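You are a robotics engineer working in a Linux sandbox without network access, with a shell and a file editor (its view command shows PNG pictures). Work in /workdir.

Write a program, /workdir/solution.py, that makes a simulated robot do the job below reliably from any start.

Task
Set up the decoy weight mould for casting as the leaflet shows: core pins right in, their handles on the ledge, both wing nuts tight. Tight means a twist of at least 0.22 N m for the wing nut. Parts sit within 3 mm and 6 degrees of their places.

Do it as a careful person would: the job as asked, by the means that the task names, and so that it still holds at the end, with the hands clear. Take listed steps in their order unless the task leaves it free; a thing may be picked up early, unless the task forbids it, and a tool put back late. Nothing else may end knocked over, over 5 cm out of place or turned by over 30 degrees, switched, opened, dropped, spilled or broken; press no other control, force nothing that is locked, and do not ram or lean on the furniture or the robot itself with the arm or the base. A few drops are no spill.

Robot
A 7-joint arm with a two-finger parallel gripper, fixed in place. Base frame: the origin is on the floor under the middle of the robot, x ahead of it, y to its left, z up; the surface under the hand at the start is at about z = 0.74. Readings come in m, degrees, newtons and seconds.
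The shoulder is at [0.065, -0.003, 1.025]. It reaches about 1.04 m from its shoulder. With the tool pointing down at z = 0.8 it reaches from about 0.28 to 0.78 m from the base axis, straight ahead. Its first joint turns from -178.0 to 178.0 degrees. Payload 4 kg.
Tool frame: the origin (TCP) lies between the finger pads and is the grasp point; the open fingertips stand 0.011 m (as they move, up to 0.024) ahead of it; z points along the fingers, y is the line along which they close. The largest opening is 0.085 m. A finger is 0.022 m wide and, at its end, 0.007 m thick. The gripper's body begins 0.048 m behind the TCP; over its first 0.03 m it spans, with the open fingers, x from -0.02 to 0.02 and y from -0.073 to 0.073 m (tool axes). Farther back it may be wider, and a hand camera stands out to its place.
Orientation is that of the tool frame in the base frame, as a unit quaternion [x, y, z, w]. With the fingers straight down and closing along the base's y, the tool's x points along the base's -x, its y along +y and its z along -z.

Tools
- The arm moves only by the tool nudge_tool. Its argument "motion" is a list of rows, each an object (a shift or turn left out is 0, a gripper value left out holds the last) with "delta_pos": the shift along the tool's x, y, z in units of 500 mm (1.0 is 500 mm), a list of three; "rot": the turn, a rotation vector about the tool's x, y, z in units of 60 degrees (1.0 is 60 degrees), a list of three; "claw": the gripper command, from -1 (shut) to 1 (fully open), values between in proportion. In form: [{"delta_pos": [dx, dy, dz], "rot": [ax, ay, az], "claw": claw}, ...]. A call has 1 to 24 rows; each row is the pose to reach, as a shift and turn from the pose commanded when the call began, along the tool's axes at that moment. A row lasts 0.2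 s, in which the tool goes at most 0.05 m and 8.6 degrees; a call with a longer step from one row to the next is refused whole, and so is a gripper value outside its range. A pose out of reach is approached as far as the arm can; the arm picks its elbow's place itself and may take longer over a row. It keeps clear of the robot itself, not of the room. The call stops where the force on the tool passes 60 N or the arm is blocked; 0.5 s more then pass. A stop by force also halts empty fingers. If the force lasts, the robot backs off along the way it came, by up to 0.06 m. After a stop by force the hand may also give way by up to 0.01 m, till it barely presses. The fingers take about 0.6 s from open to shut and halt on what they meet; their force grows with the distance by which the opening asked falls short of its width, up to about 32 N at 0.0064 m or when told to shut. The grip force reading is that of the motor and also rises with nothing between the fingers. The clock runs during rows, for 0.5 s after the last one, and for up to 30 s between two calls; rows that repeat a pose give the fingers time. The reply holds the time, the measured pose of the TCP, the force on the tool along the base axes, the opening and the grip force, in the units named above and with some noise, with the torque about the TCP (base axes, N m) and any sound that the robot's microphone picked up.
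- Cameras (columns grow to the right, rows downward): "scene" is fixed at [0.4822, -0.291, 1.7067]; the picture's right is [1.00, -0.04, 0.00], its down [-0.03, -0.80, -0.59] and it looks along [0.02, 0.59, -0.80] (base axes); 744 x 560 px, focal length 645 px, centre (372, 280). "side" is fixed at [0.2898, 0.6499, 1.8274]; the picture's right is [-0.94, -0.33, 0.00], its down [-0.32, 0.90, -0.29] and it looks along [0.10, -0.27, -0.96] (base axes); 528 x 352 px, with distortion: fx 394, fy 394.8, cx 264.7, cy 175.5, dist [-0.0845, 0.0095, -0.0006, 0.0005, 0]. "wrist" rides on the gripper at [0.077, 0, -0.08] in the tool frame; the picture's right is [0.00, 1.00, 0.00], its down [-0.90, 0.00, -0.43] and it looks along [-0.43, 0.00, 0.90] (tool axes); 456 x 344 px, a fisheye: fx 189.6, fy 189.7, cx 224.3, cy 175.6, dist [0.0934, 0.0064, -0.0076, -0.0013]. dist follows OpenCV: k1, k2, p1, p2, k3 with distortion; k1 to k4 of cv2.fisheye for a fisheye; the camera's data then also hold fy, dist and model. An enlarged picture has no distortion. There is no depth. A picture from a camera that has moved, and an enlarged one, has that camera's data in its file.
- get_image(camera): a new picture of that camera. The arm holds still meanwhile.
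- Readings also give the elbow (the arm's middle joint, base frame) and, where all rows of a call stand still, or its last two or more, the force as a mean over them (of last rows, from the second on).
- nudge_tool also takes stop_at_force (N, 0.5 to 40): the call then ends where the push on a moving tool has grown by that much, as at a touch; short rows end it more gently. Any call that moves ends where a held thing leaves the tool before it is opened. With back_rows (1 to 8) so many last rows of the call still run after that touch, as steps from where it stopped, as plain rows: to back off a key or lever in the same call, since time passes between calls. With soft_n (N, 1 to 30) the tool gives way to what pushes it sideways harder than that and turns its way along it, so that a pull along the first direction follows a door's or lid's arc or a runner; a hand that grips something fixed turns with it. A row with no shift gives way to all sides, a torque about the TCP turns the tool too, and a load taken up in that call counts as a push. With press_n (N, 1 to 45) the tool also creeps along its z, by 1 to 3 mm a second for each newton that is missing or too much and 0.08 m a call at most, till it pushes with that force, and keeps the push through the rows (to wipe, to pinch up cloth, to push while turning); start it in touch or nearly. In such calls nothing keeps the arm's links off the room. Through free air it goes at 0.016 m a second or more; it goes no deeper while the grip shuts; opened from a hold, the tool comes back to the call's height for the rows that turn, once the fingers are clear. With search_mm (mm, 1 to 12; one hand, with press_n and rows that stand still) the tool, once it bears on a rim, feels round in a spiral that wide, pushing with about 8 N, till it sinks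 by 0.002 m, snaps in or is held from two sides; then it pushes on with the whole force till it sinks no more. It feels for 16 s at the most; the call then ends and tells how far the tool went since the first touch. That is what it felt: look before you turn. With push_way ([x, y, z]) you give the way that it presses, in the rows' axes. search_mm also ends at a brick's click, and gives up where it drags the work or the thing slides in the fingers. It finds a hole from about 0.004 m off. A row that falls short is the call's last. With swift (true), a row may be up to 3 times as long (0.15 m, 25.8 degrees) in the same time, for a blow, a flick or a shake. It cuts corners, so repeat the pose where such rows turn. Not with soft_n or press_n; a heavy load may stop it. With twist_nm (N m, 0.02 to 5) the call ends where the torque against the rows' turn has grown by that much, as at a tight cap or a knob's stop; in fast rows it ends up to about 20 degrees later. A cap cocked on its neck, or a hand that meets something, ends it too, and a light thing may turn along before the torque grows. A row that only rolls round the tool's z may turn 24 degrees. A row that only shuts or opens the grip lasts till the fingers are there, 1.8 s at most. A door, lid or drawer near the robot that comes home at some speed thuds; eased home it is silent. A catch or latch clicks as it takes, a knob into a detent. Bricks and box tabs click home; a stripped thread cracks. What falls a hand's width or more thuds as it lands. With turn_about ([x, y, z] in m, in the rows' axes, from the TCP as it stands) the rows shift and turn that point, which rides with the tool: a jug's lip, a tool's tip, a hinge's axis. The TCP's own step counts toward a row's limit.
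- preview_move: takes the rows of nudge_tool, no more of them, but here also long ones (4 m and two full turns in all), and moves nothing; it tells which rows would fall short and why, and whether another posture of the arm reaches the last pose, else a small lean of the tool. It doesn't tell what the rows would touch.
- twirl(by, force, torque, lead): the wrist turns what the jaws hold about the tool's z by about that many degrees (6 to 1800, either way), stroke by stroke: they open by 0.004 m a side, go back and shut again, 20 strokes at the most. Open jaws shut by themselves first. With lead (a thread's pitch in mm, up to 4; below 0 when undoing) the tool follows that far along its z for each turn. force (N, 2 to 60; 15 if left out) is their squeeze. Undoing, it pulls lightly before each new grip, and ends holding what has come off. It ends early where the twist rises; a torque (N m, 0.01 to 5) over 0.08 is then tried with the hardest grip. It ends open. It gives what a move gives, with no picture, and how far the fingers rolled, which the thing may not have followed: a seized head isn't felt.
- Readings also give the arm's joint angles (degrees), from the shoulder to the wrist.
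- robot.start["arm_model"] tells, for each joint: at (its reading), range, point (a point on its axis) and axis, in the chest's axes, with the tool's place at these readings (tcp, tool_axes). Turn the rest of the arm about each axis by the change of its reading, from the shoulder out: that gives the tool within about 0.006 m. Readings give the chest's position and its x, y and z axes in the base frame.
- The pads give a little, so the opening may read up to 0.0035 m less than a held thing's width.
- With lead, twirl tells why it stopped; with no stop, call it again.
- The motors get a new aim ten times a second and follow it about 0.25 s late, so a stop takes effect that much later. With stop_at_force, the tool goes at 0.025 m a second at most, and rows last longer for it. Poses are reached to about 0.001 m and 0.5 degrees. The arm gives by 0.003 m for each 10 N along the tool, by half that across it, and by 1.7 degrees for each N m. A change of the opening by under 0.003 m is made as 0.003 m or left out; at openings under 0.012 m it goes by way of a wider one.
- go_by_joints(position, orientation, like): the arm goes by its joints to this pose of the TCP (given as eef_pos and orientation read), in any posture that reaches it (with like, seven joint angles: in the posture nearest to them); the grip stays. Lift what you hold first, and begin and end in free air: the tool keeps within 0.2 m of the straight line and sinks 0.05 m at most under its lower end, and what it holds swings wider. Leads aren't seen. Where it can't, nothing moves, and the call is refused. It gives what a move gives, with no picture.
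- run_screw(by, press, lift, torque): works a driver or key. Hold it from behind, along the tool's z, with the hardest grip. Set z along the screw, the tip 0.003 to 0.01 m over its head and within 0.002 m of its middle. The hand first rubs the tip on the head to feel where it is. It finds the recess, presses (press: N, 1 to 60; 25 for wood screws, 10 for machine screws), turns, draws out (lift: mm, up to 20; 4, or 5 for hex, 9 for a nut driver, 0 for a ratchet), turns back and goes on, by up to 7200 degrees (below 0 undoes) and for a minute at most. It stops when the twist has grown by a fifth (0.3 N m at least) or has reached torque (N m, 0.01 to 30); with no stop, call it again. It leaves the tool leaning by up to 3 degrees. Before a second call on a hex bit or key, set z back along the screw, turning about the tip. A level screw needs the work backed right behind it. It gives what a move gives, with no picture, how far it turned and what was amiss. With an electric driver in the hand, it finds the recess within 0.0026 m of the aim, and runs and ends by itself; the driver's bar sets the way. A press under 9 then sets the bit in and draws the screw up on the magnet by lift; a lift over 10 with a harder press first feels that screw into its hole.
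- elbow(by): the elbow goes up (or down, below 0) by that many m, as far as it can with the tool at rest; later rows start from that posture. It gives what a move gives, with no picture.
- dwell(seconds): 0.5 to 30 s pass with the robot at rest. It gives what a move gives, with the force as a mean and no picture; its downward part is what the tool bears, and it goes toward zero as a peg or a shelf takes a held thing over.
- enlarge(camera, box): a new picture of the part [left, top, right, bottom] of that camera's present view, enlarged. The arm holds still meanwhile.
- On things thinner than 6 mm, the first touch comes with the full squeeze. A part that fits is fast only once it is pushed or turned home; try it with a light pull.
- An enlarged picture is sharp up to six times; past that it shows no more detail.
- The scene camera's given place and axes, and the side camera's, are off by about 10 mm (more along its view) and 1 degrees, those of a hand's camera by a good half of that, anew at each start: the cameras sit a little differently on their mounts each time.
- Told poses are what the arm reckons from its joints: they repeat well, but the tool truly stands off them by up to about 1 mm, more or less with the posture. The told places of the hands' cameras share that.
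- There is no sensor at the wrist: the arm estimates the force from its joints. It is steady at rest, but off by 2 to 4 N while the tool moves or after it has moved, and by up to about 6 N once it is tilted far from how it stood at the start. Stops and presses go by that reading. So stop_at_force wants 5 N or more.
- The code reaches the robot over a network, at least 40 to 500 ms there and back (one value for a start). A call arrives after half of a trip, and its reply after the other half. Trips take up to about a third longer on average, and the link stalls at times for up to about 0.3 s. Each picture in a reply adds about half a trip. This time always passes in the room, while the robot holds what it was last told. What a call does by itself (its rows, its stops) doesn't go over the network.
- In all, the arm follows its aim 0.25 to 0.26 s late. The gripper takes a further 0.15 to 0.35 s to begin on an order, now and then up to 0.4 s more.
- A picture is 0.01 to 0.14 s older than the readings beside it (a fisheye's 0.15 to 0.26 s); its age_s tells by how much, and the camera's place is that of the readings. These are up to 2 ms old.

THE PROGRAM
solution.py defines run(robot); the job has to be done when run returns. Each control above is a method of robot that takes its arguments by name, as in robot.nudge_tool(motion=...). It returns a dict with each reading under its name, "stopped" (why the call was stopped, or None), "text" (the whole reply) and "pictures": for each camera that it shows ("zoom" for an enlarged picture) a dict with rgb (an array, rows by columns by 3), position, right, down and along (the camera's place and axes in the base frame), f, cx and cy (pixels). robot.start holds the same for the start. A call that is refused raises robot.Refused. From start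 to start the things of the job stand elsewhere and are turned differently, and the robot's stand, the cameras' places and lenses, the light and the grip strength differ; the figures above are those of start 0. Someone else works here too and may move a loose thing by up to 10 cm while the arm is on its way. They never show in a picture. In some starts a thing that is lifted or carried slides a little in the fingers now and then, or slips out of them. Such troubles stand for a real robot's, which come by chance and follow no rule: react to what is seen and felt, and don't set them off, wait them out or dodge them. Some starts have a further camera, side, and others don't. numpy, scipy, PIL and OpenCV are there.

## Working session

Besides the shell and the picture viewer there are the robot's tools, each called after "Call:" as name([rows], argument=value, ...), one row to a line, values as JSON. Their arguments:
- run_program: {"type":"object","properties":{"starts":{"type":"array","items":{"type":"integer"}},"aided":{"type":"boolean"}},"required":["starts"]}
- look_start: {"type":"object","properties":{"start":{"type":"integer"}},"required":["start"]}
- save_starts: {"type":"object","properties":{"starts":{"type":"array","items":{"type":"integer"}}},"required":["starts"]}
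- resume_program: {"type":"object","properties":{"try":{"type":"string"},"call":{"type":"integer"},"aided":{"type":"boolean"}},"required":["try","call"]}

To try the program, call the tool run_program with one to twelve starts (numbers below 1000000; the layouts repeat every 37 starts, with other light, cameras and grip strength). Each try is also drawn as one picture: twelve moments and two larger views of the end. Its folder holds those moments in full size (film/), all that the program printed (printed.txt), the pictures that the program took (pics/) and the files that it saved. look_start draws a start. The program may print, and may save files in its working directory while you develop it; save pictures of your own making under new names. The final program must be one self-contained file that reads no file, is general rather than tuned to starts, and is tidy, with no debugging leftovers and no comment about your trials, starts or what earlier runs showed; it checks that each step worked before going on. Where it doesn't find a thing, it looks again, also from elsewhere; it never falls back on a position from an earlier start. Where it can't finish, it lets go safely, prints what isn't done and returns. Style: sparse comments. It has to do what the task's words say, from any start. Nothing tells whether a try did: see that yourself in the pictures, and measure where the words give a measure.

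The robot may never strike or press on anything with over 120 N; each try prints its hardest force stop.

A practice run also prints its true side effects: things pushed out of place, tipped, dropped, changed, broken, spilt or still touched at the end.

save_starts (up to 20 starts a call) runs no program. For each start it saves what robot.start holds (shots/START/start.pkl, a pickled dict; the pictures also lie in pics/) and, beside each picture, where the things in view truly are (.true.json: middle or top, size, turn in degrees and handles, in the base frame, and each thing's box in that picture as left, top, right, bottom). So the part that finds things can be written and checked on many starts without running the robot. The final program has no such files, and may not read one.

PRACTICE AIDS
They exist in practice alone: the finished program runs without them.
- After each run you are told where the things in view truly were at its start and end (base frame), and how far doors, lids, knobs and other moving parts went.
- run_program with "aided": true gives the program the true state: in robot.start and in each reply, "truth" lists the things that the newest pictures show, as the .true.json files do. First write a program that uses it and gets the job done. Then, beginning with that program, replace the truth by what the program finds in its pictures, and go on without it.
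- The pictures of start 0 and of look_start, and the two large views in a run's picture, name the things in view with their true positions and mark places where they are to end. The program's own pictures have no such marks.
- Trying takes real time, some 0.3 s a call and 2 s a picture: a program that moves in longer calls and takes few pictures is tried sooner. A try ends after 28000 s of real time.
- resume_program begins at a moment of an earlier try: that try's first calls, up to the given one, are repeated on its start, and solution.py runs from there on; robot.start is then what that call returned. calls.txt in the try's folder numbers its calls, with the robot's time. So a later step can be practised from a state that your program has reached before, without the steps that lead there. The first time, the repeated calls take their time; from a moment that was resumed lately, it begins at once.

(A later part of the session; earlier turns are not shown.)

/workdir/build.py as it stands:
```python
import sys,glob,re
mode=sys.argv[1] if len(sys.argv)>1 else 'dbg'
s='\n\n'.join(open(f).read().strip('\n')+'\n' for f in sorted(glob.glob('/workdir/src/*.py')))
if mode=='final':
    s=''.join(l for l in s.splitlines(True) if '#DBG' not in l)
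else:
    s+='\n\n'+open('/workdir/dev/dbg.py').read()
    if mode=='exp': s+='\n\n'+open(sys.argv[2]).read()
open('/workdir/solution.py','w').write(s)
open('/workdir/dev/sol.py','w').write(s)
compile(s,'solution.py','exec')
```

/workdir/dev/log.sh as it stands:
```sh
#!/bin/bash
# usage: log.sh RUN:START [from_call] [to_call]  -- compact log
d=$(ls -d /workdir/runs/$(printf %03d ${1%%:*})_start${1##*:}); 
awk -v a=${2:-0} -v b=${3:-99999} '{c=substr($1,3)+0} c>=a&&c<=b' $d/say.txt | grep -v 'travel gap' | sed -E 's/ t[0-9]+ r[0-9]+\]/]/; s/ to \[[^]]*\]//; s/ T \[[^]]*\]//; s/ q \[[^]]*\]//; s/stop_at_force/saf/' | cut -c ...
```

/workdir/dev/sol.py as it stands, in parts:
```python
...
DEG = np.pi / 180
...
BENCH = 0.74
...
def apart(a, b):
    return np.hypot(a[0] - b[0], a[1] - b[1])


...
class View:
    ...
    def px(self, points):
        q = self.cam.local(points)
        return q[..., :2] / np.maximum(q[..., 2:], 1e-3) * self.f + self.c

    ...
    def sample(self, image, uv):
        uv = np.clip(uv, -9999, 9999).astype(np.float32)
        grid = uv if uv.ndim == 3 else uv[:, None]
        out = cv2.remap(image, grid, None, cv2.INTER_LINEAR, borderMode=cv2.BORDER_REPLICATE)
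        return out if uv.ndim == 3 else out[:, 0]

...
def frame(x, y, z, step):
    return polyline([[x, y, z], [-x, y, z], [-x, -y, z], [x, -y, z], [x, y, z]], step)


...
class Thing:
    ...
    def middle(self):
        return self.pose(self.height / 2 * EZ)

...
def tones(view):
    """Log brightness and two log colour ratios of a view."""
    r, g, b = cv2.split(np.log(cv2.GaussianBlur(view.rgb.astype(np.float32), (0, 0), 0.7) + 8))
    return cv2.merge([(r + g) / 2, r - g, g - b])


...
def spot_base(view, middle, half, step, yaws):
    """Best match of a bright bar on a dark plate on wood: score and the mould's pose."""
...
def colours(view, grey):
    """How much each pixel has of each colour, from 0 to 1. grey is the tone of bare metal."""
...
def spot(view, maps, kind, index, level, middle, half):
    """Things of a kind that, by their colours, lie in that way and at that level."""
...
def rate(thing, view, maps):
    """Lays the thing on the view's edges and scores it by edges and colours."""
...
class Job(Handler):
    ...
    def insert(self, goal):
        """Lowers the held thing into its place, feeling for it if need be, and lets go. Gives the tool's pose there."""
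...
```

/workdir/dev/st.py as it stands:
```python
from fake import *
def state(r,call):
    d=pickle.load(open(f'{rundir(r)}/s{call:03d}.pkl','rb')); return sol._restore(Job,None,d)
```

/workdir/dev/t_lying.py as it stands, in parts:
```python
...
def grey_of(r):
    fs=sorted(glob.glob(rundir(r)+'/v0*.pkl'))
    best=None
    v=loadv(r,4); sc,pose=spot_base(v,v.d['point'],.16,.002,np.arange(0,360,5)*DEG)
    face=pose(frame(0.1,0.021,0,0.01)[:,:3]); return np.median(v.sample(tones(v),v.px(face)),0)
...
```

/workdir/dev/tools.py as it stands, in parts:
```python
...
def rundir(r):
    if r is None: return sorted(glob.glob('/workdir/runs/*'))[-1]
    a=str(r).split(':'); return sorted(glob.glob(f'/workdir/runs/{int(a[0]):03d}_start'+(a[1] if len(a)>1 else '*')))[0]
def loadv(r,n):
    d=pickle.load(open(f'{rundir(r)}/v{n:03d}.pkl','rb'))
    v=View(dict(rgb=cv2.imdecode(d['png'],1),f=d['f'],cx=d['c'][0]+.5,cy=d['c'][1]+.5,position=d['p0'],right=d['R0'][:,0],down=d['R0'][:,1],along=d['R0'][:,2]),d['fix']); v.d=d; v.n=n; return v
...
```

```bash
cd /workdir && W=200 dev/log.sh 34:228 45 158 | grep -E "scan|patch" | sed -E "s/\('(core pin|pouring cup|brass collar|wing nut|mould top|pin block)'[^)]*\),? ?//g" | cut -c1-110 | head -22; cd dev; N=$(grep -E "patch [0-9]+ guide" ../runs/034_start228/say.txt | sed -E 's/.*patch ([0-9]+) .*/\1/' | head -9 | paste -sd,); M=$(grep -E "patch [0-9]+ guide" ../runs/034_start229/say.txt | sed -E 's/.*patch ([0-9]+) .*/\1/' | head -3 | paste -sd,); python3 t_lying3.py pin 34:228/$N 34:229/$M
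```

```text
[c48] scan 17 [('guide pin', 0, [0.88, 0.36], [-182.0, 118.7, -3.9])]
[c48] patch 17 guide pin 214 [0.467,0.4911,0.7481]
[c60] scan 18 [('guide pin', 0, [0.89, 0.44], [-152.3, 111.8, -3.9]), ('guide pin', 0, [0.98, 0.28], [-1
[c60] patch 18 guide pin 120 [0.4776,0.4751,0.7481]
[c62] scan 19 [('guide pin', 1, [1.0, 0.47], [-162.8, 100.1, -15.0])]
[c64] scan 20 [('guide pin', 0, [0.86, 0.36], [-166.4, 97.9, -3.9]), ('guide pin', 0, [0.73, 0.43], [-153.0, 1
[c64] patch 20 guide pin 179 [0.482,0.4795,0.7481]
[c75] scan 21 [('guide pin', 1, [1.0, 0.52], [-164.7, 102.1, -15.0]), ('guide pin', 0, [0.86, 0.31], [-
[c77] scan 22 [('guide pin', 0, [0.85, 0.38], [-163.0, 105.0, -3.9])]
[c77] patch 22 guide pin 181 [0.48,0.4805,0.7481]
[c88] scan 23 [('guide pin', 0, [0.75, 0.52], [-169.0, 100.3, -3.9]), ('guide pin', 0, [0.95, 0.27], [-1
[c90] scan 24 [('guide pin', 0, [0.85, 0.5], [-169.2, 98.4, -3.9])]
[c90] patch 24 guide pin 184 [0.4799,0.4803,0.7481]
[c101] scan 25 [('guide pin', 0, [0.84, 0.48], [-156.0, 111.5, -3.9]), ('guide pin', 0, [0.98, 0.3], [-1
[c103] scan 26 [('guide pin', 0, [0.93, 0.43], [-167.2, 100.2, -3.9])]
[c103] patch 26 guide pin 188 [0.4797,0.4803,0.7481]
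[c114] scan 27 [('guide pin', 0, [0.92, 0.35], [-168.1, 98.7, -3.9]), ('guide pin', 0, [0.89, 0.36], [-1
[c116] scan 28 [('guide pin', 0, [0.92, 0.27], [-156.2, 112.7, -3.9]), ('guide pin', 0, [0.72, 0.46], [-167.8,
[c116] patch 28 guide pin 177 [0.4799,0.4803,0.7481]
[c127] scan 29 [('guide pin', 0, [0.83, 0.55], [-167.3, 98.0, -3.9]), ('guide pin', 0, [0.82, 0.44], [-
[c129] scan 30 [('guide pin', 0, [0.93, 0.34], [-167.7, 98.7, -3.9]), ('guide pin', 0, [0.86, 0.33], [-156.0, 
[c129] patch 30 guide pin 183 [0.4802,0.4802,0.7481]
34:228 17 1 [1.   0.64] [1.0, 1.0, 1.0]
34:228 18 1 [1.   0.45] [1.0, 1.0, 1.0]
34:228 20 1 [1.   0.37] [1.0, 1.0, 1.0]
34:228 22 1 [1.  0.4] [1.0, 1.0, 1.0]
34:228 24 1 [1.  0.3] [1.0, 1.0, 1.0]
34:228 26 1 [1.   0.49] [1.0, 1.0, 1.0]
34:228 28 1 [1.   0.32] [1.0, 1.0, 1.0]
34:228 30 1 [1.   0.38] [1.0, 1.0, 1.0]
34:228 31 1 [1.   0.37] [1.0, 1.0, 1.0]
34:229 46 1 [1.   0.43] [1.0, 1.0, 1.0]
34:229 68 1 [1.   0.44] [1.0, 1.0, 1.0]
```

View /workdir/m1.png

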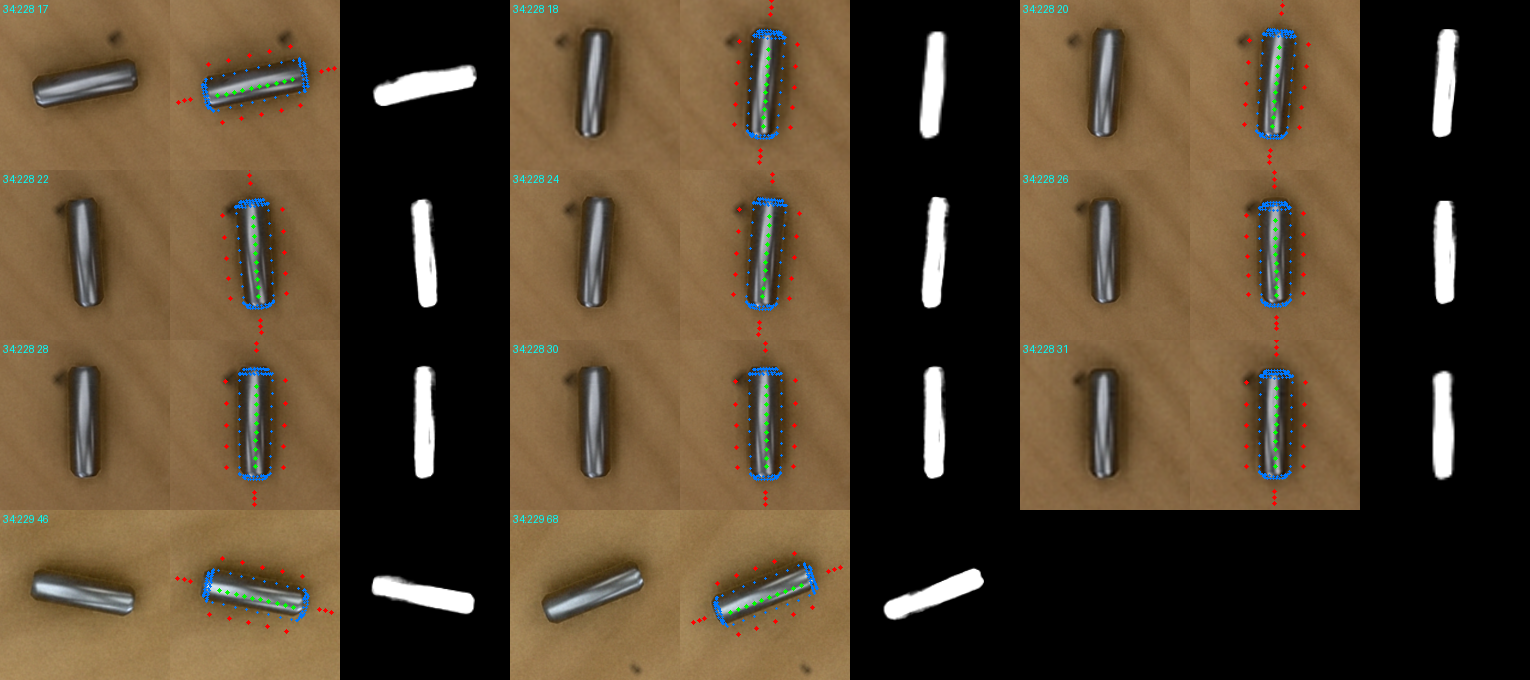

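```bash
cd /workdir/dev && python3 ../build.py && cat > /tmp/rs.py <<'E'
import sys; sys.path.insert(0,'/workdir/dev')
from t_lying import *
import re
def true_grey(r):
    L=[l for l in open(rundir(r)+'/say.txt') if 'base view' in l]
    v=loadv(r,len(L)); p=np.array(eval(L[-1].split('] ')[-1]))
    sc,pose=spot_base(v,p,.16,.002,np.arange(0,360,3)*DEG)
    return np.median(v.sample(tones(v),v.px(pose(frame(0.1,0.021,0,0.01)[:,:3]))),0)
for r,ns in (('34:228',(17,20,22,24,26,28)),('34:229',(46,68))):
  g=true_grey(r); print(g,grey_of(r))
  for n in ns:
    v=loadv(r,n); maps=colours(v,g); p=v.d['point']; out=[]
    for k in (0,1):
        T=[t for t in spot(v,maps,Pin,k,BENCH,p,1.4*v.d['half']) if apart(t.middle(),p)<.035]
        for t in T: rate(t,v,maps)
        out.append([np.round(t.parts,2).tolist() for t in T])
    print(r,n,out)
E
python3 /tmp/rs.py
```

```text
[ 4.9872932  -0.01522226 -0.01539417] [ 5.005514   -0.01664146 -0.01720273]
34:228 17 [[[0.89, 0.34], [0.88, 0.33]], [[1.0, 0.65]]]
34:228 20 [[[0.9, 0.28], [0.73, 0.44]], [[1.0, 0.35], [0.8, 0.12]]]
34:228 22 [[[0.85, 0.35], [0.78, 0.41]], [[1.0, 0.37], [1.0, 0.12]]]
34:228 24 [[[0.87, 0.36], [0.75, 0.27]], [[1.0, 0.37], [0.75, 0.12]]]
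34:228 26 [[[0.93, 0.39], [0.83, 0.32]], [[1.0, 0.55], [0.91, 0.12]]]
34:228 28 [[[0.87, 0.4], [0.92, 0.38]], [[1.0, 0.29], [0.88, 0.12]]]
[ 5.258687   -0.05755189 -0.02206319] [ 5.258344   -0.05750839 -0.02220187]
34:229 46 [[[0.87, 0.26], [0.93, 0.35]], [[1.0, 0.46], [0.87, 0.12]]]
34:229 68 [[[0.85, 0.32], [0.93, 0.32]], [[1.0, 0.45], [0.87, 0.12]]]
```

```bash
cd /workdir && ls && wc -l src/*.py && cat src/d_spot.py
```

```text
base0.py
build.py
dev
m1.png
m2.png
mont.py
pics
runs
shots
solution.py
src
start0
  119 src/a_head.py
  149 src/b_view.py
  278 src/c_things.py
  187 src/d_spot.py
  165 src/e_arm.py
   77 src/f_room.py
  334 src/g_cell.py
  374 src/h_hand.py
  284 src/i_job.py
 1967 total
def tones(view):
    """Log brightness and two log colour ratios of a view."""
    r, g, b = cv2.split(np.log(cv2.GaussianBlur(view.rgb.astype(np.float32), (0, 0), 0.7) + 8))
    return cv2.merge([(r + g) / 2, r - g, g - b])


def rectangle(size, step, yaw, x0, x1, y0, y1):
    x, y = np.meshgrid(*[(np.arange(size) - size // 2) * step] * 2)
    u, v = x * np.cos(yaw) + y * np.sin(yaw), y * np.cos(yaw) - x * np.sin(yaw)
    inner = np.minimum(np.minimum(u - x0, x1 - u), np.minimum(v - y0, y1 - v))
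    return np.clip(inner / step + 0.5, 0, 1).astype(np.float32)


def spot_base(view, middle, half, step, yaws):
    """Best match of a bright bar on a dark plate on wood: score and the mould's pose."""
    plan = Plan(view, middle, half, step)
    tone = plan.of(tones(view))
    light, warm = tone[..., 0], tone[..., 1] + tone[..., 2]
    size, best = 2 * int(0.17 / step) + 1, (-np.inf, None)
    for yaw in yaws:
        bar = rectangle(size, step, yaw, -0.105, 0.105, -0.026, 0.026)
        plate = rectangle(size, step, yaw, -0.13, 0.13, -0.072, 0.041)
        around = rectangle(size, step, yaw, -0.145, 0.145, -0.087, 0.056)
        bar, plate, around = (m / m.sum() for m in (bar, plate - bar, around - plate))

        def mean(image, mask):
            return cv2.filter2D(image, -1, mask)

        score = np.minimum(mean(light, bar - plate), mean(light, around - plate) + 0.2)
        score = np.minimum(score, np.minimum(mean(warm, around - plate), mean(warm, around - bar))) + 0.3 * score
        score[mean(plan.seen.astype(np.float32), plate) < 0.8] = -9
        _, top, _, (column, row) = cv2.minMaxLoc(score)
        if top > best[0]:
            best = top, flat(plan.point(column, row), yaw)
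    return best


def pads_outline(width):
    tip, edges = fingertip(width), []
    for s in (-1, 1):
        y0, y1, z0, z1 = s * (width / 2 + 0.0015), s * (width / 2 + 0.00657), tip - 0.03755, tip - 0.0035
        edges += [segment([0.011, y, z0 + 0.001], [0.011, y, z1 - 0.001], 16) for y in (y0, y1)]
        edges += [segment([0.011, y0, z], [0.011, y1, z], 8)[1:-1] for z in (z0, z1)]
    return np.vstack(edges)


def spot_leaflet(view, mould):
    """The pose of the middle of the leaflet's foot, from its white margin."""
    tone = tones(view)
    white = cv2.GaussianBlur(np.clip(tone[..., 0] - tone[..., 1] - np.abs(tone[..., 2]), 4, 6), (0, 0), 1)

    def rim(inset):
        low, high = inset / 0.297 * Leaflet.slant, 0.7 * Leaflet.slant
        x = (Leaflet.half - inset) * EX
        return np.vstack([segment(low - x, low + x, 16), segment(low - x, high - x, 7), segment(low + x, high + x, 7)])

    x, y = np.meshgrid(np.arange(-0.3, 0.3, 0.008), np.arange(0.06, 0.42, 0.006))
    feet = mould(np.c_[x.ravel(), y.ravel(), np.full(x.size, -FACE)])
    best = -np.inf, None
    for yaw in bearing(mould.R[:, 0]) + np.arange(-45, 46, 2) * DEG:
        inner, outer = (view.sample(white, view.px(feet[:, None] + flat([0, 0, 0], yaw)(rim(d)[:, :3])))
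                        for d in (0.008, -0.008))
        score = np.minimum(inner - outer, 0.8).mean(1)
        if score.max() > best[0]:
            best = score.max(), flat(feet[score.argmax()], yaw)
    pose, _ = fit_pose([view], lambda eye: rim(0), best[1], [0.01, 0.01, 0, 0, 0, 0.03], (5, 4, 3, 2))
    return best[0], pose


def colours(view, grey):
    """How much each pixel has of each colour, from 0 to 1. grey is the tone of bare metal."""
    light, red, yellow = cv2.split(tones(view) - grey)
    wood = (np.abs(red - 0.27) < 0.08) & (np.abs(yellow - 0.44) < 0.1)
    light -= np.percentile(light[wood], 40) if wood.sum() > 100 else np.median(light)

    def over(value, limit, width):
        return np.clip((value - limit) / width + 0.5, 0, 1)

    tint = np.abs(red) + np.abs(yellow)
    maps = {'grey': over(-tint, -0.22, 0.2) * over(light, -1.3, 0.3),
            'steel': over(-tint, -0.42, 0.25) * over(light, -0.7, 0.3),
            'red': over(red, 0.62, 0.2) * over(0.55 * red - yellow, 0, 0.2),
            'copper': over(red, 0.43, 0.12) * over(yellow - 0.5 * red, 0, 0.2),
            'brass': over(yellow + 0.6 * np.clip(light, -1, 0.5) - red, 0.45, 0.14) * over(-red, -0.4, 0.1),
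            'pale': over(0.3 * light - red, -0.18, 0.08) * over(yellow, 0.22, 0.1) * over(-yellow, -0.55, 0.1),
            'wood': (over(-np.abs(red - 0.26), -0.14, 0.05) * over(-np.abs(yellow - 0.5), -0.22, 0.05)
                     * over(light, -0.9, 0.2))}
    return {**maps, **{'-' + name: 1 - image for name, image in maps.items()}}


def changed(view, before, level):
    """The pixels that differ from an earlier view, taken from about the same place, of things near that level."""
    pixels = np.moveaxis(np.indices(view.rgb.shape[:2])[::-1], 0, -1)
    now, then = tones(view)[..., 0], before.sample(tones(before)[..., 0], before.px(view.hit(pixels, level)))
    then += np.median(now - then)
    around = np.ones((3, 3), np.uint8)
    return (now > cv2.dilate(then, around) + 0.18) | (now < cv2.erode(then, around) - 0.18)


def marked(view, maps, marks, pose, shifts, least=0.45):
    """The shifts of the pose at which the marks have their colours, and how well they do."""
    worst, total = np.ones(len(shifts)), np.zeros(len(shifts))
    for colour, points in marks:
        if not len(shifts):
            break
        uv = view.px(shifts[:, None] + pose(points[:, :3]))
        seen = view.inside(uv)
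        share = (view.sample(maps[colour], uv) * seen).sum(1) / np.maximum(seen.sum(1), 0.6 * len(points))
        good = share >= least
        shifts, worst, total = shifts[good], np.minimum(worst, share)[good], (total + share)[good]
    return shifts, (worst + total / len(marks)) / 2


def spot(view, maps, kind, index, level, middle, half):
    """Things of a kind that, by their colours, lie in that way and at that level."""
    rest, period, marks = kind.rests[index]
    x, y = np.meshgrid(*[np.arange(-half, half, 0.003 if kind.size > 0.05 else 0.0012)] * 2)
    grid = np.c_[x.ravel() + middle[0], y.ravel() + middle[1], np.full(x.size, level)]
    colour, points = marks[0]
    centre = rest(points[:, :3].mean(0))
    blur = int(np.clip(1.4 * kind.size * view.f / np.linalg.norm(view.cam.p - middle), 6, 40))
    near = cv2.blur(maps[colour], (blur, blur))
    uv = view.px(grid + centre[2] * EZ)
    seen = view.inside(uv, 4)
    column, row = uv[seen].astype(int).T
    places = grid[seen][near[row, column] > 0.15]
    found = []
    for yaw in np.arange(0, max(period, 1), 3 if kind in (Top, Block, Core) else 12) * DEG:
        pose = flat([0, 0, 0], yaw) * rest.shifted(-centre * [1, 1, 0])
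        shifts, scores = marked(view, maps, marks, pose, places[::len(places) // 6000 + 1])
        found += [(score, *shift, yaw) for shift, score in zip(shifts, scores)]
    found, things = np.array(found).reshape(-1, 5), []
    while len(found) and len(things) < 10:
        best = found[found[:, 0].argmax()]
        close = np.hypot(*(found[:, 1:3] - best[1:3]).T) < max(1.3 * kind.size, 0.017)
        ties = found[close & (found[:, 0] > best[0] - 0.02)]
        turns = wrap(ties[:, 4] - best[4], max(period, 1) * DEG)
        pose = flat(ties[:, 1:4].mean(0), best[4] + turns[np.abs(turns) < 0.5].mean())
        things.append(kind(pose * rest.shifted(-centre * [1, 1, 0]), index, best[0]))
        found = found[~close]
    return things


def hidden(point, eye, solids, margin):
    ray = point + np.linspace(0, 1, 80)[:, None] * (eye - point)
    return any(solid.distance(ray).min() < margin for solid in solids)


def overlay(thing, view, image):
    """Lays the thing's silhouette on the patch of its colour. Gives that pose and how alike they are."""
    middle, best = thing.middle(), (0.0, thing.pose)
    centre, scale = view.px(middle), view.f / np.linalg.norm(view.cam.p - middle)
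    half, span = int(0.026 * scale), int(0.011 * scale)

    def crop(array, half):
        return cv2.warpAffine(np.float32(array), np.c_[np.eye(2), half - centre], (2 * half + 1,) * 2)

    image = cv2.GaussianBlur(crop(image, half + span), (0, 0), 0.0005 * scale) + 1e-3
    for yaw in np.arange(0, thing.rests[thing.rest].period, 6) * DEG:
        pose = flat(middle, yaw) * thing.pose.shifted(-middle)
        # The flanks of steel mirror the bench.
        shape, around = (crop(view.covered([solid.at(pose) for solid in thing.solids], margin), half)
                         for margin in (-0.001 * (thing.colour == 'steel'), 0.004))
        alike = cv2.matchTemplate(image, shape, cv2.TM_CCORR_NORMED, mask=around)
        _, score, _, shift = cv2.minMaxLoc(np.nan_to_num(alike, posinf=0))
        if score > best[0]:
            best = score, pose.shifted(view.hit(centre + shift - span, middle[2]) - middle)
    return best[1], best[0]


def rate(thing, view, maps):
    """Lays the thing on the view's edges and scores it by edges and colours."""
    _, period, marks = thing.rests[thing.rest]
    sigma = [0.002, 0.002, 0, 0, 0, 0.06 if period else 0]
    pose, alike = overlay(thing, view, maps[thing.colour]) if thing.round and thing.rest else (thing.pose, 0)
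    if thing.glints:
        fits = [(pose, max(5 * (alike - 0.82), 0))]
    else:
        fits = [snap(view, thing.outline, pose, sigma, 0.003), fit_pose([view], thing.outline, pose, sigma, (3, 2, 2))]
    if isinstance(thing, Nut) and thing.rest == 1:
        # On its side it rocks till one wing meets the bench.
        fits += [snap(view, thing.outline, pose * flat([0, 0, 0], rock), sigma, 0.003) for rock in 12 * DEG * PAIR]
    scores = [marked(view, maps, marks, pose, np.zeros((1, 3)), 0)[1][0] + share for pose, share in fits]
    # A rough match does for a thing that lies, as it is stood up and looked at again.
    thing.pose, thing.share = fits[np.argmax(scores)]
    thing.score, thing.share = np.array([max(scores), thing.share]) + LENIENCE * bool(thing.rest)
    thing.parts = thing.score - thing.share, thing.share  #DBG
```

```bash
cd /workdir && cat src/g_cell.py
```

```text
class Cell:
    """The arm, and what it has seen of the bench."""

    def __init__(self, robot):
        self.arm = Arm(robot)
        self.bench = BENCH
        self.base = self.leaflet = self.grey = None
        self.things = []
        self.held, self.inside, self.squeezed = None, None, 0.0
        self.lost = self.before = None
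        self.setbacks = 0
        self.spots = np.zeros((0, 3))
        self.most_strain, self.dice = STRAIN, np.random.default_rng(0)

    def solids(self, but=None):
        return [solid for thing in self.things if thing not in (but, self.held) for solid in thing.shape()]

    def balls(self, *widths):
        """Spheres that fill the hand and what it holds."""
        balls = [hand_balls(width) for width in widths]
        if self.held is not None:
            balls += [solid.at(self.inside).balls() for solid in self.held.solids]
        return np.vstack(balls)

    def level(self, point, but=None):
        """The height of what lies under a point."""
        line = np.array([*point[:2], self.bench]) + np.arange(0, 0.05, 0.0005)[:, None] * EZ
        solids = [s for t in self.things if t is not but and isinstance(t, (Base, Block, Top)) for s in t.shape()]
        return max([self.bench] + [z for solid in solids for z in line[solid.distance(line) < 0, 2]])

    def risky(self, poses):
        """Which of the poses are over the mould or near the bench's front edge."""
        places = self.base.pose.local([pose.p for pose in poses])
        return (self.base.solids[0].distance(places * [1, 1, 0] - 0.02 * EZ) < 0.02) | (places[:, 1] < -0.23)

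    def way(self, goal, width):
        """Rows to the pose by a free way. What is held goes slowly and low, and little of the way over the mould."""
        arm, solids = self.arm, self.solids()
        balls = self.balls(arm.width, arm.width if width is None else width)
        floor, margin, step = (0.017, 0.012, 0.01) if self.held else (0.045, 0.018, 0.04)
        joint = arm.reply['joint angles'][6] * DEG
        roll = joint + wrap(attitude(arm.pose)[1] - joint)
        ends, options = [arm.pose, goal], []
        tight = clearance(ends, balls, solids) - 0.001
        for bow in (0, 0.05, -0.05, 0.1, 0.18, 0.28):
            poses = route(arm.pose, goal, roll, bow)
            above = clearance(poses, balls, [], self.bench + floor)
            poses = [pose.shifted(-z * EZ) for pose, z in zip(poses, above if self.held else np.minimum(above, 0))]
            wanted = [min(margin, *(t + 0.5 * apart(pose.p, end.p) for t, end in zip(tight, ends))) for pose in poses]
            rise = lifted(poses, balls, solids, np.array(wanted), [end.p[2] for end in ends])
            cost = np.sum(0.003 + rise + (0.05 * self.risky(poses) if self.held else 0))
            options.append((cost, [within_reach(pose.shifted(z * EZ)) for pose, z in zip(poses, rise)]))
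            if not self.held and rise.max() < 0.05:
                break
        poses = min(options, key=lambda option: option[0])[1]
        dbg('travel gap', np.round([o[0] for o in options], 2), 'top', max(p.p[2] for p in poses) - self.bench)  #DBG
        legs = [[arm.pose, poses[0]], poses, [poses[-1], goal]]
        return [pose for leg, size in zip(legs, (0.6, 1, 0.6)) if leg is poses or gap_between(*leg) > 0.002
                for pose in spaced(leg, size * step)[1:] + leg[-1:]] + [goal]

    def travel(self, goal, width=None):
        """Goes to the pose. The hand tips to or from a level pose on the spot, or the elbow would swing out."""
        for pose in filter(is_level, (self.arm.pose, goal)):
            self.move(within_reach(Pose(pose.p + 0.02 * EZ, turn(-attitude(pose)[0]) @ pose.R)))
        self.move(goal, width)

    def move(self, goal, width=None):
        arm = self.arm
        arm.mend_posture()
        for attempt in range(2):
            poses = self.way(goal, width)
            if width is not None:
                arm.set_claw(width)
            arm.rows(poses)
            self.keep()
            if arm.is_at(goal):
                return
            if arm.stopped or arm.force[2] > 8:
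                break
            arm.plain_posture()
        arm.raise_elbow()
        arm.rise(0.03, loaded=True)
        raise Trouble('the arm was stopped on its way')

    def keep(self):
        """Raises if what was held has left the fingers, or has turned in them."""
        arm, thing = self.arm, self.held
        if thing is None or arm.width > max(self.squeezed - 0.005, 0.002):
            return
        arm.rows([arm.pose] * 3)
        self.squeezed = arm.width
        if arm.width < 0.002:
            self.held, self.lost = None, (getattr(thing, 'kind', type(thing)), arm.pose.p)
            self.forget(thing)
            arm.rise(0.04, rest=5)
            raise Trouble(f'a {thing.name} slipped out of the fingers')
        if not thing.caught(arm.width):
            raise Trouble(f'a {thing.name} turned in the fingers')

    def forget(self, thing):
        self.things = [other for other in self.things if other is not thing]

    def viewpoint(self, point, distance, roll=0.0):
        """A free tool pose whose camera sees the point from about straight above, or None."""
        out, solids, balls = bearing(point - SHOULDER), self.solids(), self.balls(OPEN)
        sight = CAM_AT + distance * np.array([-np.sin(12 * DEG), 0, np.cos(12 * DEG)])
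        options = itertools.product((0, 6, 12, 18, 24, 32, 40, 50, 60, -10, -20), (0, 30, -30, 60, -60, 90, -90))
        for lean, extra in sorted(options, key=lambda o: abs(o[0]) + abs(o[1]) / 2):
            R = downward(out + roll + extra * DEG, lean * DEG * np.cross(heading(out), EZ))
            pose = Pose(point - R @ sight, R)
            if (reachable(pose, REACH - 0.005) and abs(attitude(pose)[1]) < 160 * DEG
                    and clearance([pose], balls, solids, self.bench + 0.025)[0] > 0.015):
                return pose
        return None

    def view(self, point, distance, half, roll=0.0):
        for extra in (0, 0.03, 0.07):
            pose = self.viewpoint(point, distance + extra, roll)
            if pose is not None:
                self.travel(pose, OPEN)
                return self.arm.look(point, half)
        return None

    def glimpses(self):
        """Wide views in which to seek the mould: by the fixed camera, then by the hand's from high up."""
        arm = self.arm
        height, width = arm.robot.start['pictures']['scene']['rgb'].shape[:2]
        yield View(arm.picture('scene', [0, 0, width, height]))
        start = bearing(arm.pose.p - SHOULDER)
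        for step in (0, -35, 35, -70, 70):
            out = heading(start + step * DEG)
            self.travel(Pose(SHOULDER + 0.45 * out + 0.05 * EZ, downward(bearing(out), 20 * DEG * np.cross(out, EZ))))
            yield arm.look(SHOULDER * [1, 1, 0] + 0.62 * out + BENCH * EZ, 0.4)

    def find_mould(self):
        self.arm.plain_posture()
        for view in self.glimpses():
            score, pose = spot_base(view, [0.3, 0, BENCH + FACE], 0.75, 0.005, np.arange(0, 360, 7.5) * DEG)
            dbg('base', score, pose.p)  #DBG
            if score < 0.3:
                continue
            base = self.base = Base(pose)
            base.pose, _ = fit_pose([view], base.outline, pose, [0.005, 0.005, 0, 0, 0, 0.08], (4, 3, 2, 2))
            score, foot = spot_leaflet(view, base.pose)
            foot = base.pose.inv() * foot if score > 0.2 else flat([0, 0.14, -FACE])
            self.leaflet = Leaflet(base.pose * foot)
            self.things = [base, self.leaflet]
            base.done = self.leaflet.done = True
            if self.calibrate(foot):
                return
        raise Trouble('the mould was not found')

    def calibrate(self, foot):
        """Finds the mould's pose and the hand camera's error from views of the mould and of the finger pads."""
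        arm, base, guess, views, found = self.arm, self.base, self.base.pose, [], []
        sigma = np.array([0.005] * 3 + [0.01] * 3 + [0.05, 0.05, 0.002, 0.001, 0.001, 0.1])
        marks = base.outline(EZ)[::8, :3]

        def misfit(x):
            for v in views:
                v.correct(x[:6])
            points = guess.nudged(x[6:])(marks)
            return np.concatenate([x / sigma] + [(v.px(points) - uv).ravel() for v, uv in zip(views, found)])

        def adopt(x):
            arm.fix, base.pose = x[:6], guess.nudged(x[6:])
            self.leaflet.pose, self.bench = base.pose * foot, base.pose.p[2] - FACE

        for distance, roll in ((0.25, 0), (0.19, -80), (0.19, 80), (0.17, 0)):
            view = self.view(base.pose.p, distance, 0.125 if views else 0.16, roll * DEG)
            if view is None:
                continue
            yaws = bearing(base.pose.R[:, 0]) + np.arange(-9, 10, 1.5) * DEG
            start = base.pose if views else spot_base(view, base.pose.p, 0.22, 0.002, yaws)[1]
            fits = [snap(view, base.outline, start.shifted(rise * EZ), [0.004, 0.004, 0.006, 0.01, 0.01, 0.02], 0.014)
                    for rise in (0, -0.007, 0.007)]
            pose, share = max(fits, key=lambda fit: fit[1])
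            dbg('base view', [round(f[1], 2) for f in fits], pose.p)  #DBG
            if share > 0.5:
                views.append(view)
                found.append(view.px(pose(marks)))
                x = least_squares(misfit, np.zeros(12), x_scale=sigma).x
                adopt(x)
            elif not views:
                return False
        if len(views) < 3:
            return False
        face = base.pose(frame(0.1, 0.021, 0, 0.01)[:, :3])
        self.grey = np.median(views[-1].sample(tones(views[-1]), views[-1].px(face)), 0)
        self.travel(self.viewpoint(base.pose([0, -0.1, 0]), 0.2) or arm.pose, 0.026)
        arm.grip(0.026)
        hand = arm.look(arm.pose([0.011, 0, 0.003]), 0.03)
        pads = placed(pads_outline(arm.width), hand.tool)
        shapes = [base.outline(base.pose.local(v.cam.p)) for v in views]

        def outlines(x):
            for v in views + [hand]:
                v.correct(x[:6])
            return [placed(s, guess.nudged(x[6:])) for s in shapes] + [pads]

        best = 0.5, x
        for rise in (0, -0.0015, 0.0015, -0.003, 0.003):
            start = x + np.r_[-rise * CAM_AXES[2], 0, 0, 0, 0, 0, rise, 0, 0, 0]
            y, _ = fit_edges(views + [hand], outlines, sigma, (6, 4, 3, 2, 2), start)
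            offset, strength = hand.seek(*traced(hand, pads), 3)
            best = max(best, (np.mean((np.abs(offset) < 1.5) & (strength > 3)), y), key=lambda pair: pair[0])
            dbg('fix', best[0], np.round(y * 1e3, 1))  #DBG
            if best[0] > 0.8:
                break
        adopt(best[1])
        return True

    def stations(self):
        """Points of the bench over which to look, in the order of a round that begins near the mould."""
        mould, order = self.base.pose, [self.arm.pose.p]
        points = mould([[x, y, -FACE] for y in (-0.16, 0.06, 0.28, -0.38) for x in np.arange(-2, 3) * 0.22])
        sheet = self.leaflet.pose.local(points)
        points = [p for p, q in zip(points, sheet) if 0.27 < apart(p, SHOULDER) < 1.05
                  and (q[1] < 0.02 or abs(q[0]) > Leaflet.half)]
        while points:
            points.sort(key=lambda p: apart(p, order[-1]) + 2 * max(apart(p, mould.p), 0.3)
                        + (abs(mould.local(p)[1] + 0.05) > 0.2))
            order.append(points.pop(0))
        return order[1:]

    def loose(self, kind):
        return [thing for thing in self.things if isinstance(thing, kind) and not thing.done]

    def missing(self, kind):
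        return kind.count - sum(isinstance(thing, kind) and thing.done for thing in self.things)

    def scan(self, view, middle, half):
        """Brings the list of loose things up to date from a view; gives those that it shows."""
        maps, eye, fresh = colours(view, self.grey), view.cam.p, []
        cover = fingers(view.tool, self.arm.width) + [s for thing in self.things if thing.done for s in thing.shape()]
        ground = np.maximum(maps['wood'], view.covered(cover, 0.002))
        for kind in KINDS:
            found = []
            for index in range(len(kind.rests) if self.missing(kind) else 0):
                for thing in spot(view, maps, kind, index, self.bench, middle, 1.4 * half):
                    around = view.px(arc(thing.middle(), 1.3 * kind.size + 0.012, 24)[:, :3])
                    around = around[view.inside(around)]
                    if (len(around) >= 8 and view.sample(ground, around).mean() > 0.45
                            and not hidden(thing.middle(), eye, cover, 0.004)):
                        self.settle(thing, eye)
                        rate(thing, view, maps)
                        found.append(thing)
            for old in self.loose(kind):
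                if view.inside(view.px(old.middle()), 45) and not hidden(old.middle(), eye, cover, 0.004):
                    old.score = 0
            for thing in sorted(found, key=lambda t: 2 * LENIENCE * bool(t.rest) - t.score):
                twins = [t for t in self.loose(kind) if apart(t.middle(), thing.middle()) < max(0.018, 1.5 * kind.size)]
                if thing.score < DOUBTFUL or set(twins) & set(fresh) or hidden(thing.middle(), eye, cover, 0.002):
                    continue
                if kind is not Block:
                    cover += thing.shape()
                if all(twin.score < thing.score for twin in twins):
                    self.things = [t for t in self.things if t not in twins] + [thing]
                    fresh.append(thing)
            least = np.inf if not self.missing(kind) else CERTAIN if self.enough(kind) else 0
            self.things = [t for t in self.things if t not in self.loose(kind) or t.score > least]
        self.note_spots(view, maps['wood'], middle)
        dbg('scan', view.n, [(t.name, t.rest, np.round(t.parts, 2).tolist(), _err(self, t)) for t in fresh])  #DBG
        return [thing for thing in fresh if thing in self.things]

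    def note_spots(self, view, wood, middle):
        """Keeps the points within easy reach where the view shows bare bench all round."""
        grid = np.array([[*(np.round(middle[:2] / 0.03) + ij) * 0.03, self.bench]
                         for ij in itertools.product(range(-5, 6), repeat=2)])
        uv = view.px(grid[:, None] + circles((0.012, 0), (0.03, 0), (0.05, 0), n=12)[:, :3])
        bare = (view.sample(wood, uv) * view.inside(uv)).mean(1) > 0.93
        handy = [p for p in grid[bare] if 0.36 < apart(p, SHOULDER) < 0.7]
        self.spots = np.unique(np.vstack([self.spots] + handy), axis=0)

    def settle(self, thing, eye):
        """Slides a thing along its line of sight onto what it lies on."""
        if isinstance(thing, (Top, Block)):
            return
        rise = self.level(thing.middle()) - self.bench
        if rise and not thing.rest and isinstance(thing, (Pin, Cup)):
            rise -= 0.009
        sight = eye - thing.pose(thing.height * EZ)
        thing.pose = thing.pose.shifted(sight * rise / sight[2])

    def enough(self, kind):
        return sum(thing.score > CERTAIN for thing in self.loose(kind)) >= self.missing(kind)

    def survey(self):
        """Looks over the bench till all things are known."""
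        for point in self.stations():
            if all(map(self.enough, KINDS)):
                return
            view = self.view(point, 0.3, 0.15)
            if view is not None:
                self.scan(view, point, 0.15)

    def overview(self):
        return self.view(self.base.pose([0, -0.01, 0]), 0.25, 0.15)

    def patch(self, kind, view, near, reach, before=None):
        """Points of the largest patch within reach of a point that looks like the kind but is no known thing, or None.

        On the mould, steel shows only as a change from a view before.
        """
        maps, steel = colours(view, self.grey), kind.colour == 'steel'
        ground = [thing for thing in self.things if thing.done and thing is not self.leaflet]
        mould = view.covered([solid for thing in ground for solid in thing.shape()], 0.003)
        mask = maps[kind.colour] > 0.5
        if steel:
            mask = np.where(mould, before is not None and changed(view, before, self.base.pose.p[2]), mask)
        known = [self.leaflet] + [t for t in self.things if not t.done and (steel or not isinstance(t, Block))]
        known += [t for t in ground if not steel and (t.colour == kind.colour or isinstance(t, Cup))]
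        mask &= ~view.covered([s for thing in known for s in thing.shape()] + fingers(view.tool, self.arm.width), 0.002)
        scale = view.f / np.linalg.norm(view.cam.p - near)
        mask = mask.astype(np.uint8)
        for step, size in ((cv2.MORPH_OPEN, 0.001), (cv2.MORPH_CLOSE, 0.005), (cv2.MORPH_OPEN, 0.003)):
            disc = cv2.getStructuringElement(cv2.MORPH_ELLIPSE, (int(size * scale) | 1,) * 2)
            mask = cv2.morphologyEx(mask, step, disc)
        count, labels, stats, centres = cv2.connectedComponentsWithStats(mask)
        bench = np.maximum(maps['wood'], mould | view.covered(self.solids(), 0.003))
        for i in sorted(range(1, count), key=lambda i: -stats[i, cv2.CC_STAT_AREA]):
            level = self.bench
            for _ in range(2):
                level = self.level(view.hit(centres[i], level + 0.008))
            points = view.hit(np.argwhere(labels == i)[::5, ::-1], level + 0.008)
            middle = points.mean(0)
            area = stats[i, cv2.CC_STAT_AREA] * (view.cam.local(middle)[2] / view.f) ** 2
            around = view.sample(bench, view.px(arc(middle, 1.3 * kind.size + 0.02, 24)[:, :3]))
            if (kind.area / 2.5 < area < kind.area * 2.5 and apart(middle, near) < reach and around.mean() > 0.7
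                    and view.inside(centres[i], 0.012 * scale)):
                dbg('patch', view.n, kind.name, round(area * 1e6), middle)  #DBG
                dbg_mark(view, points)  #DBG
                return points
        return None
```

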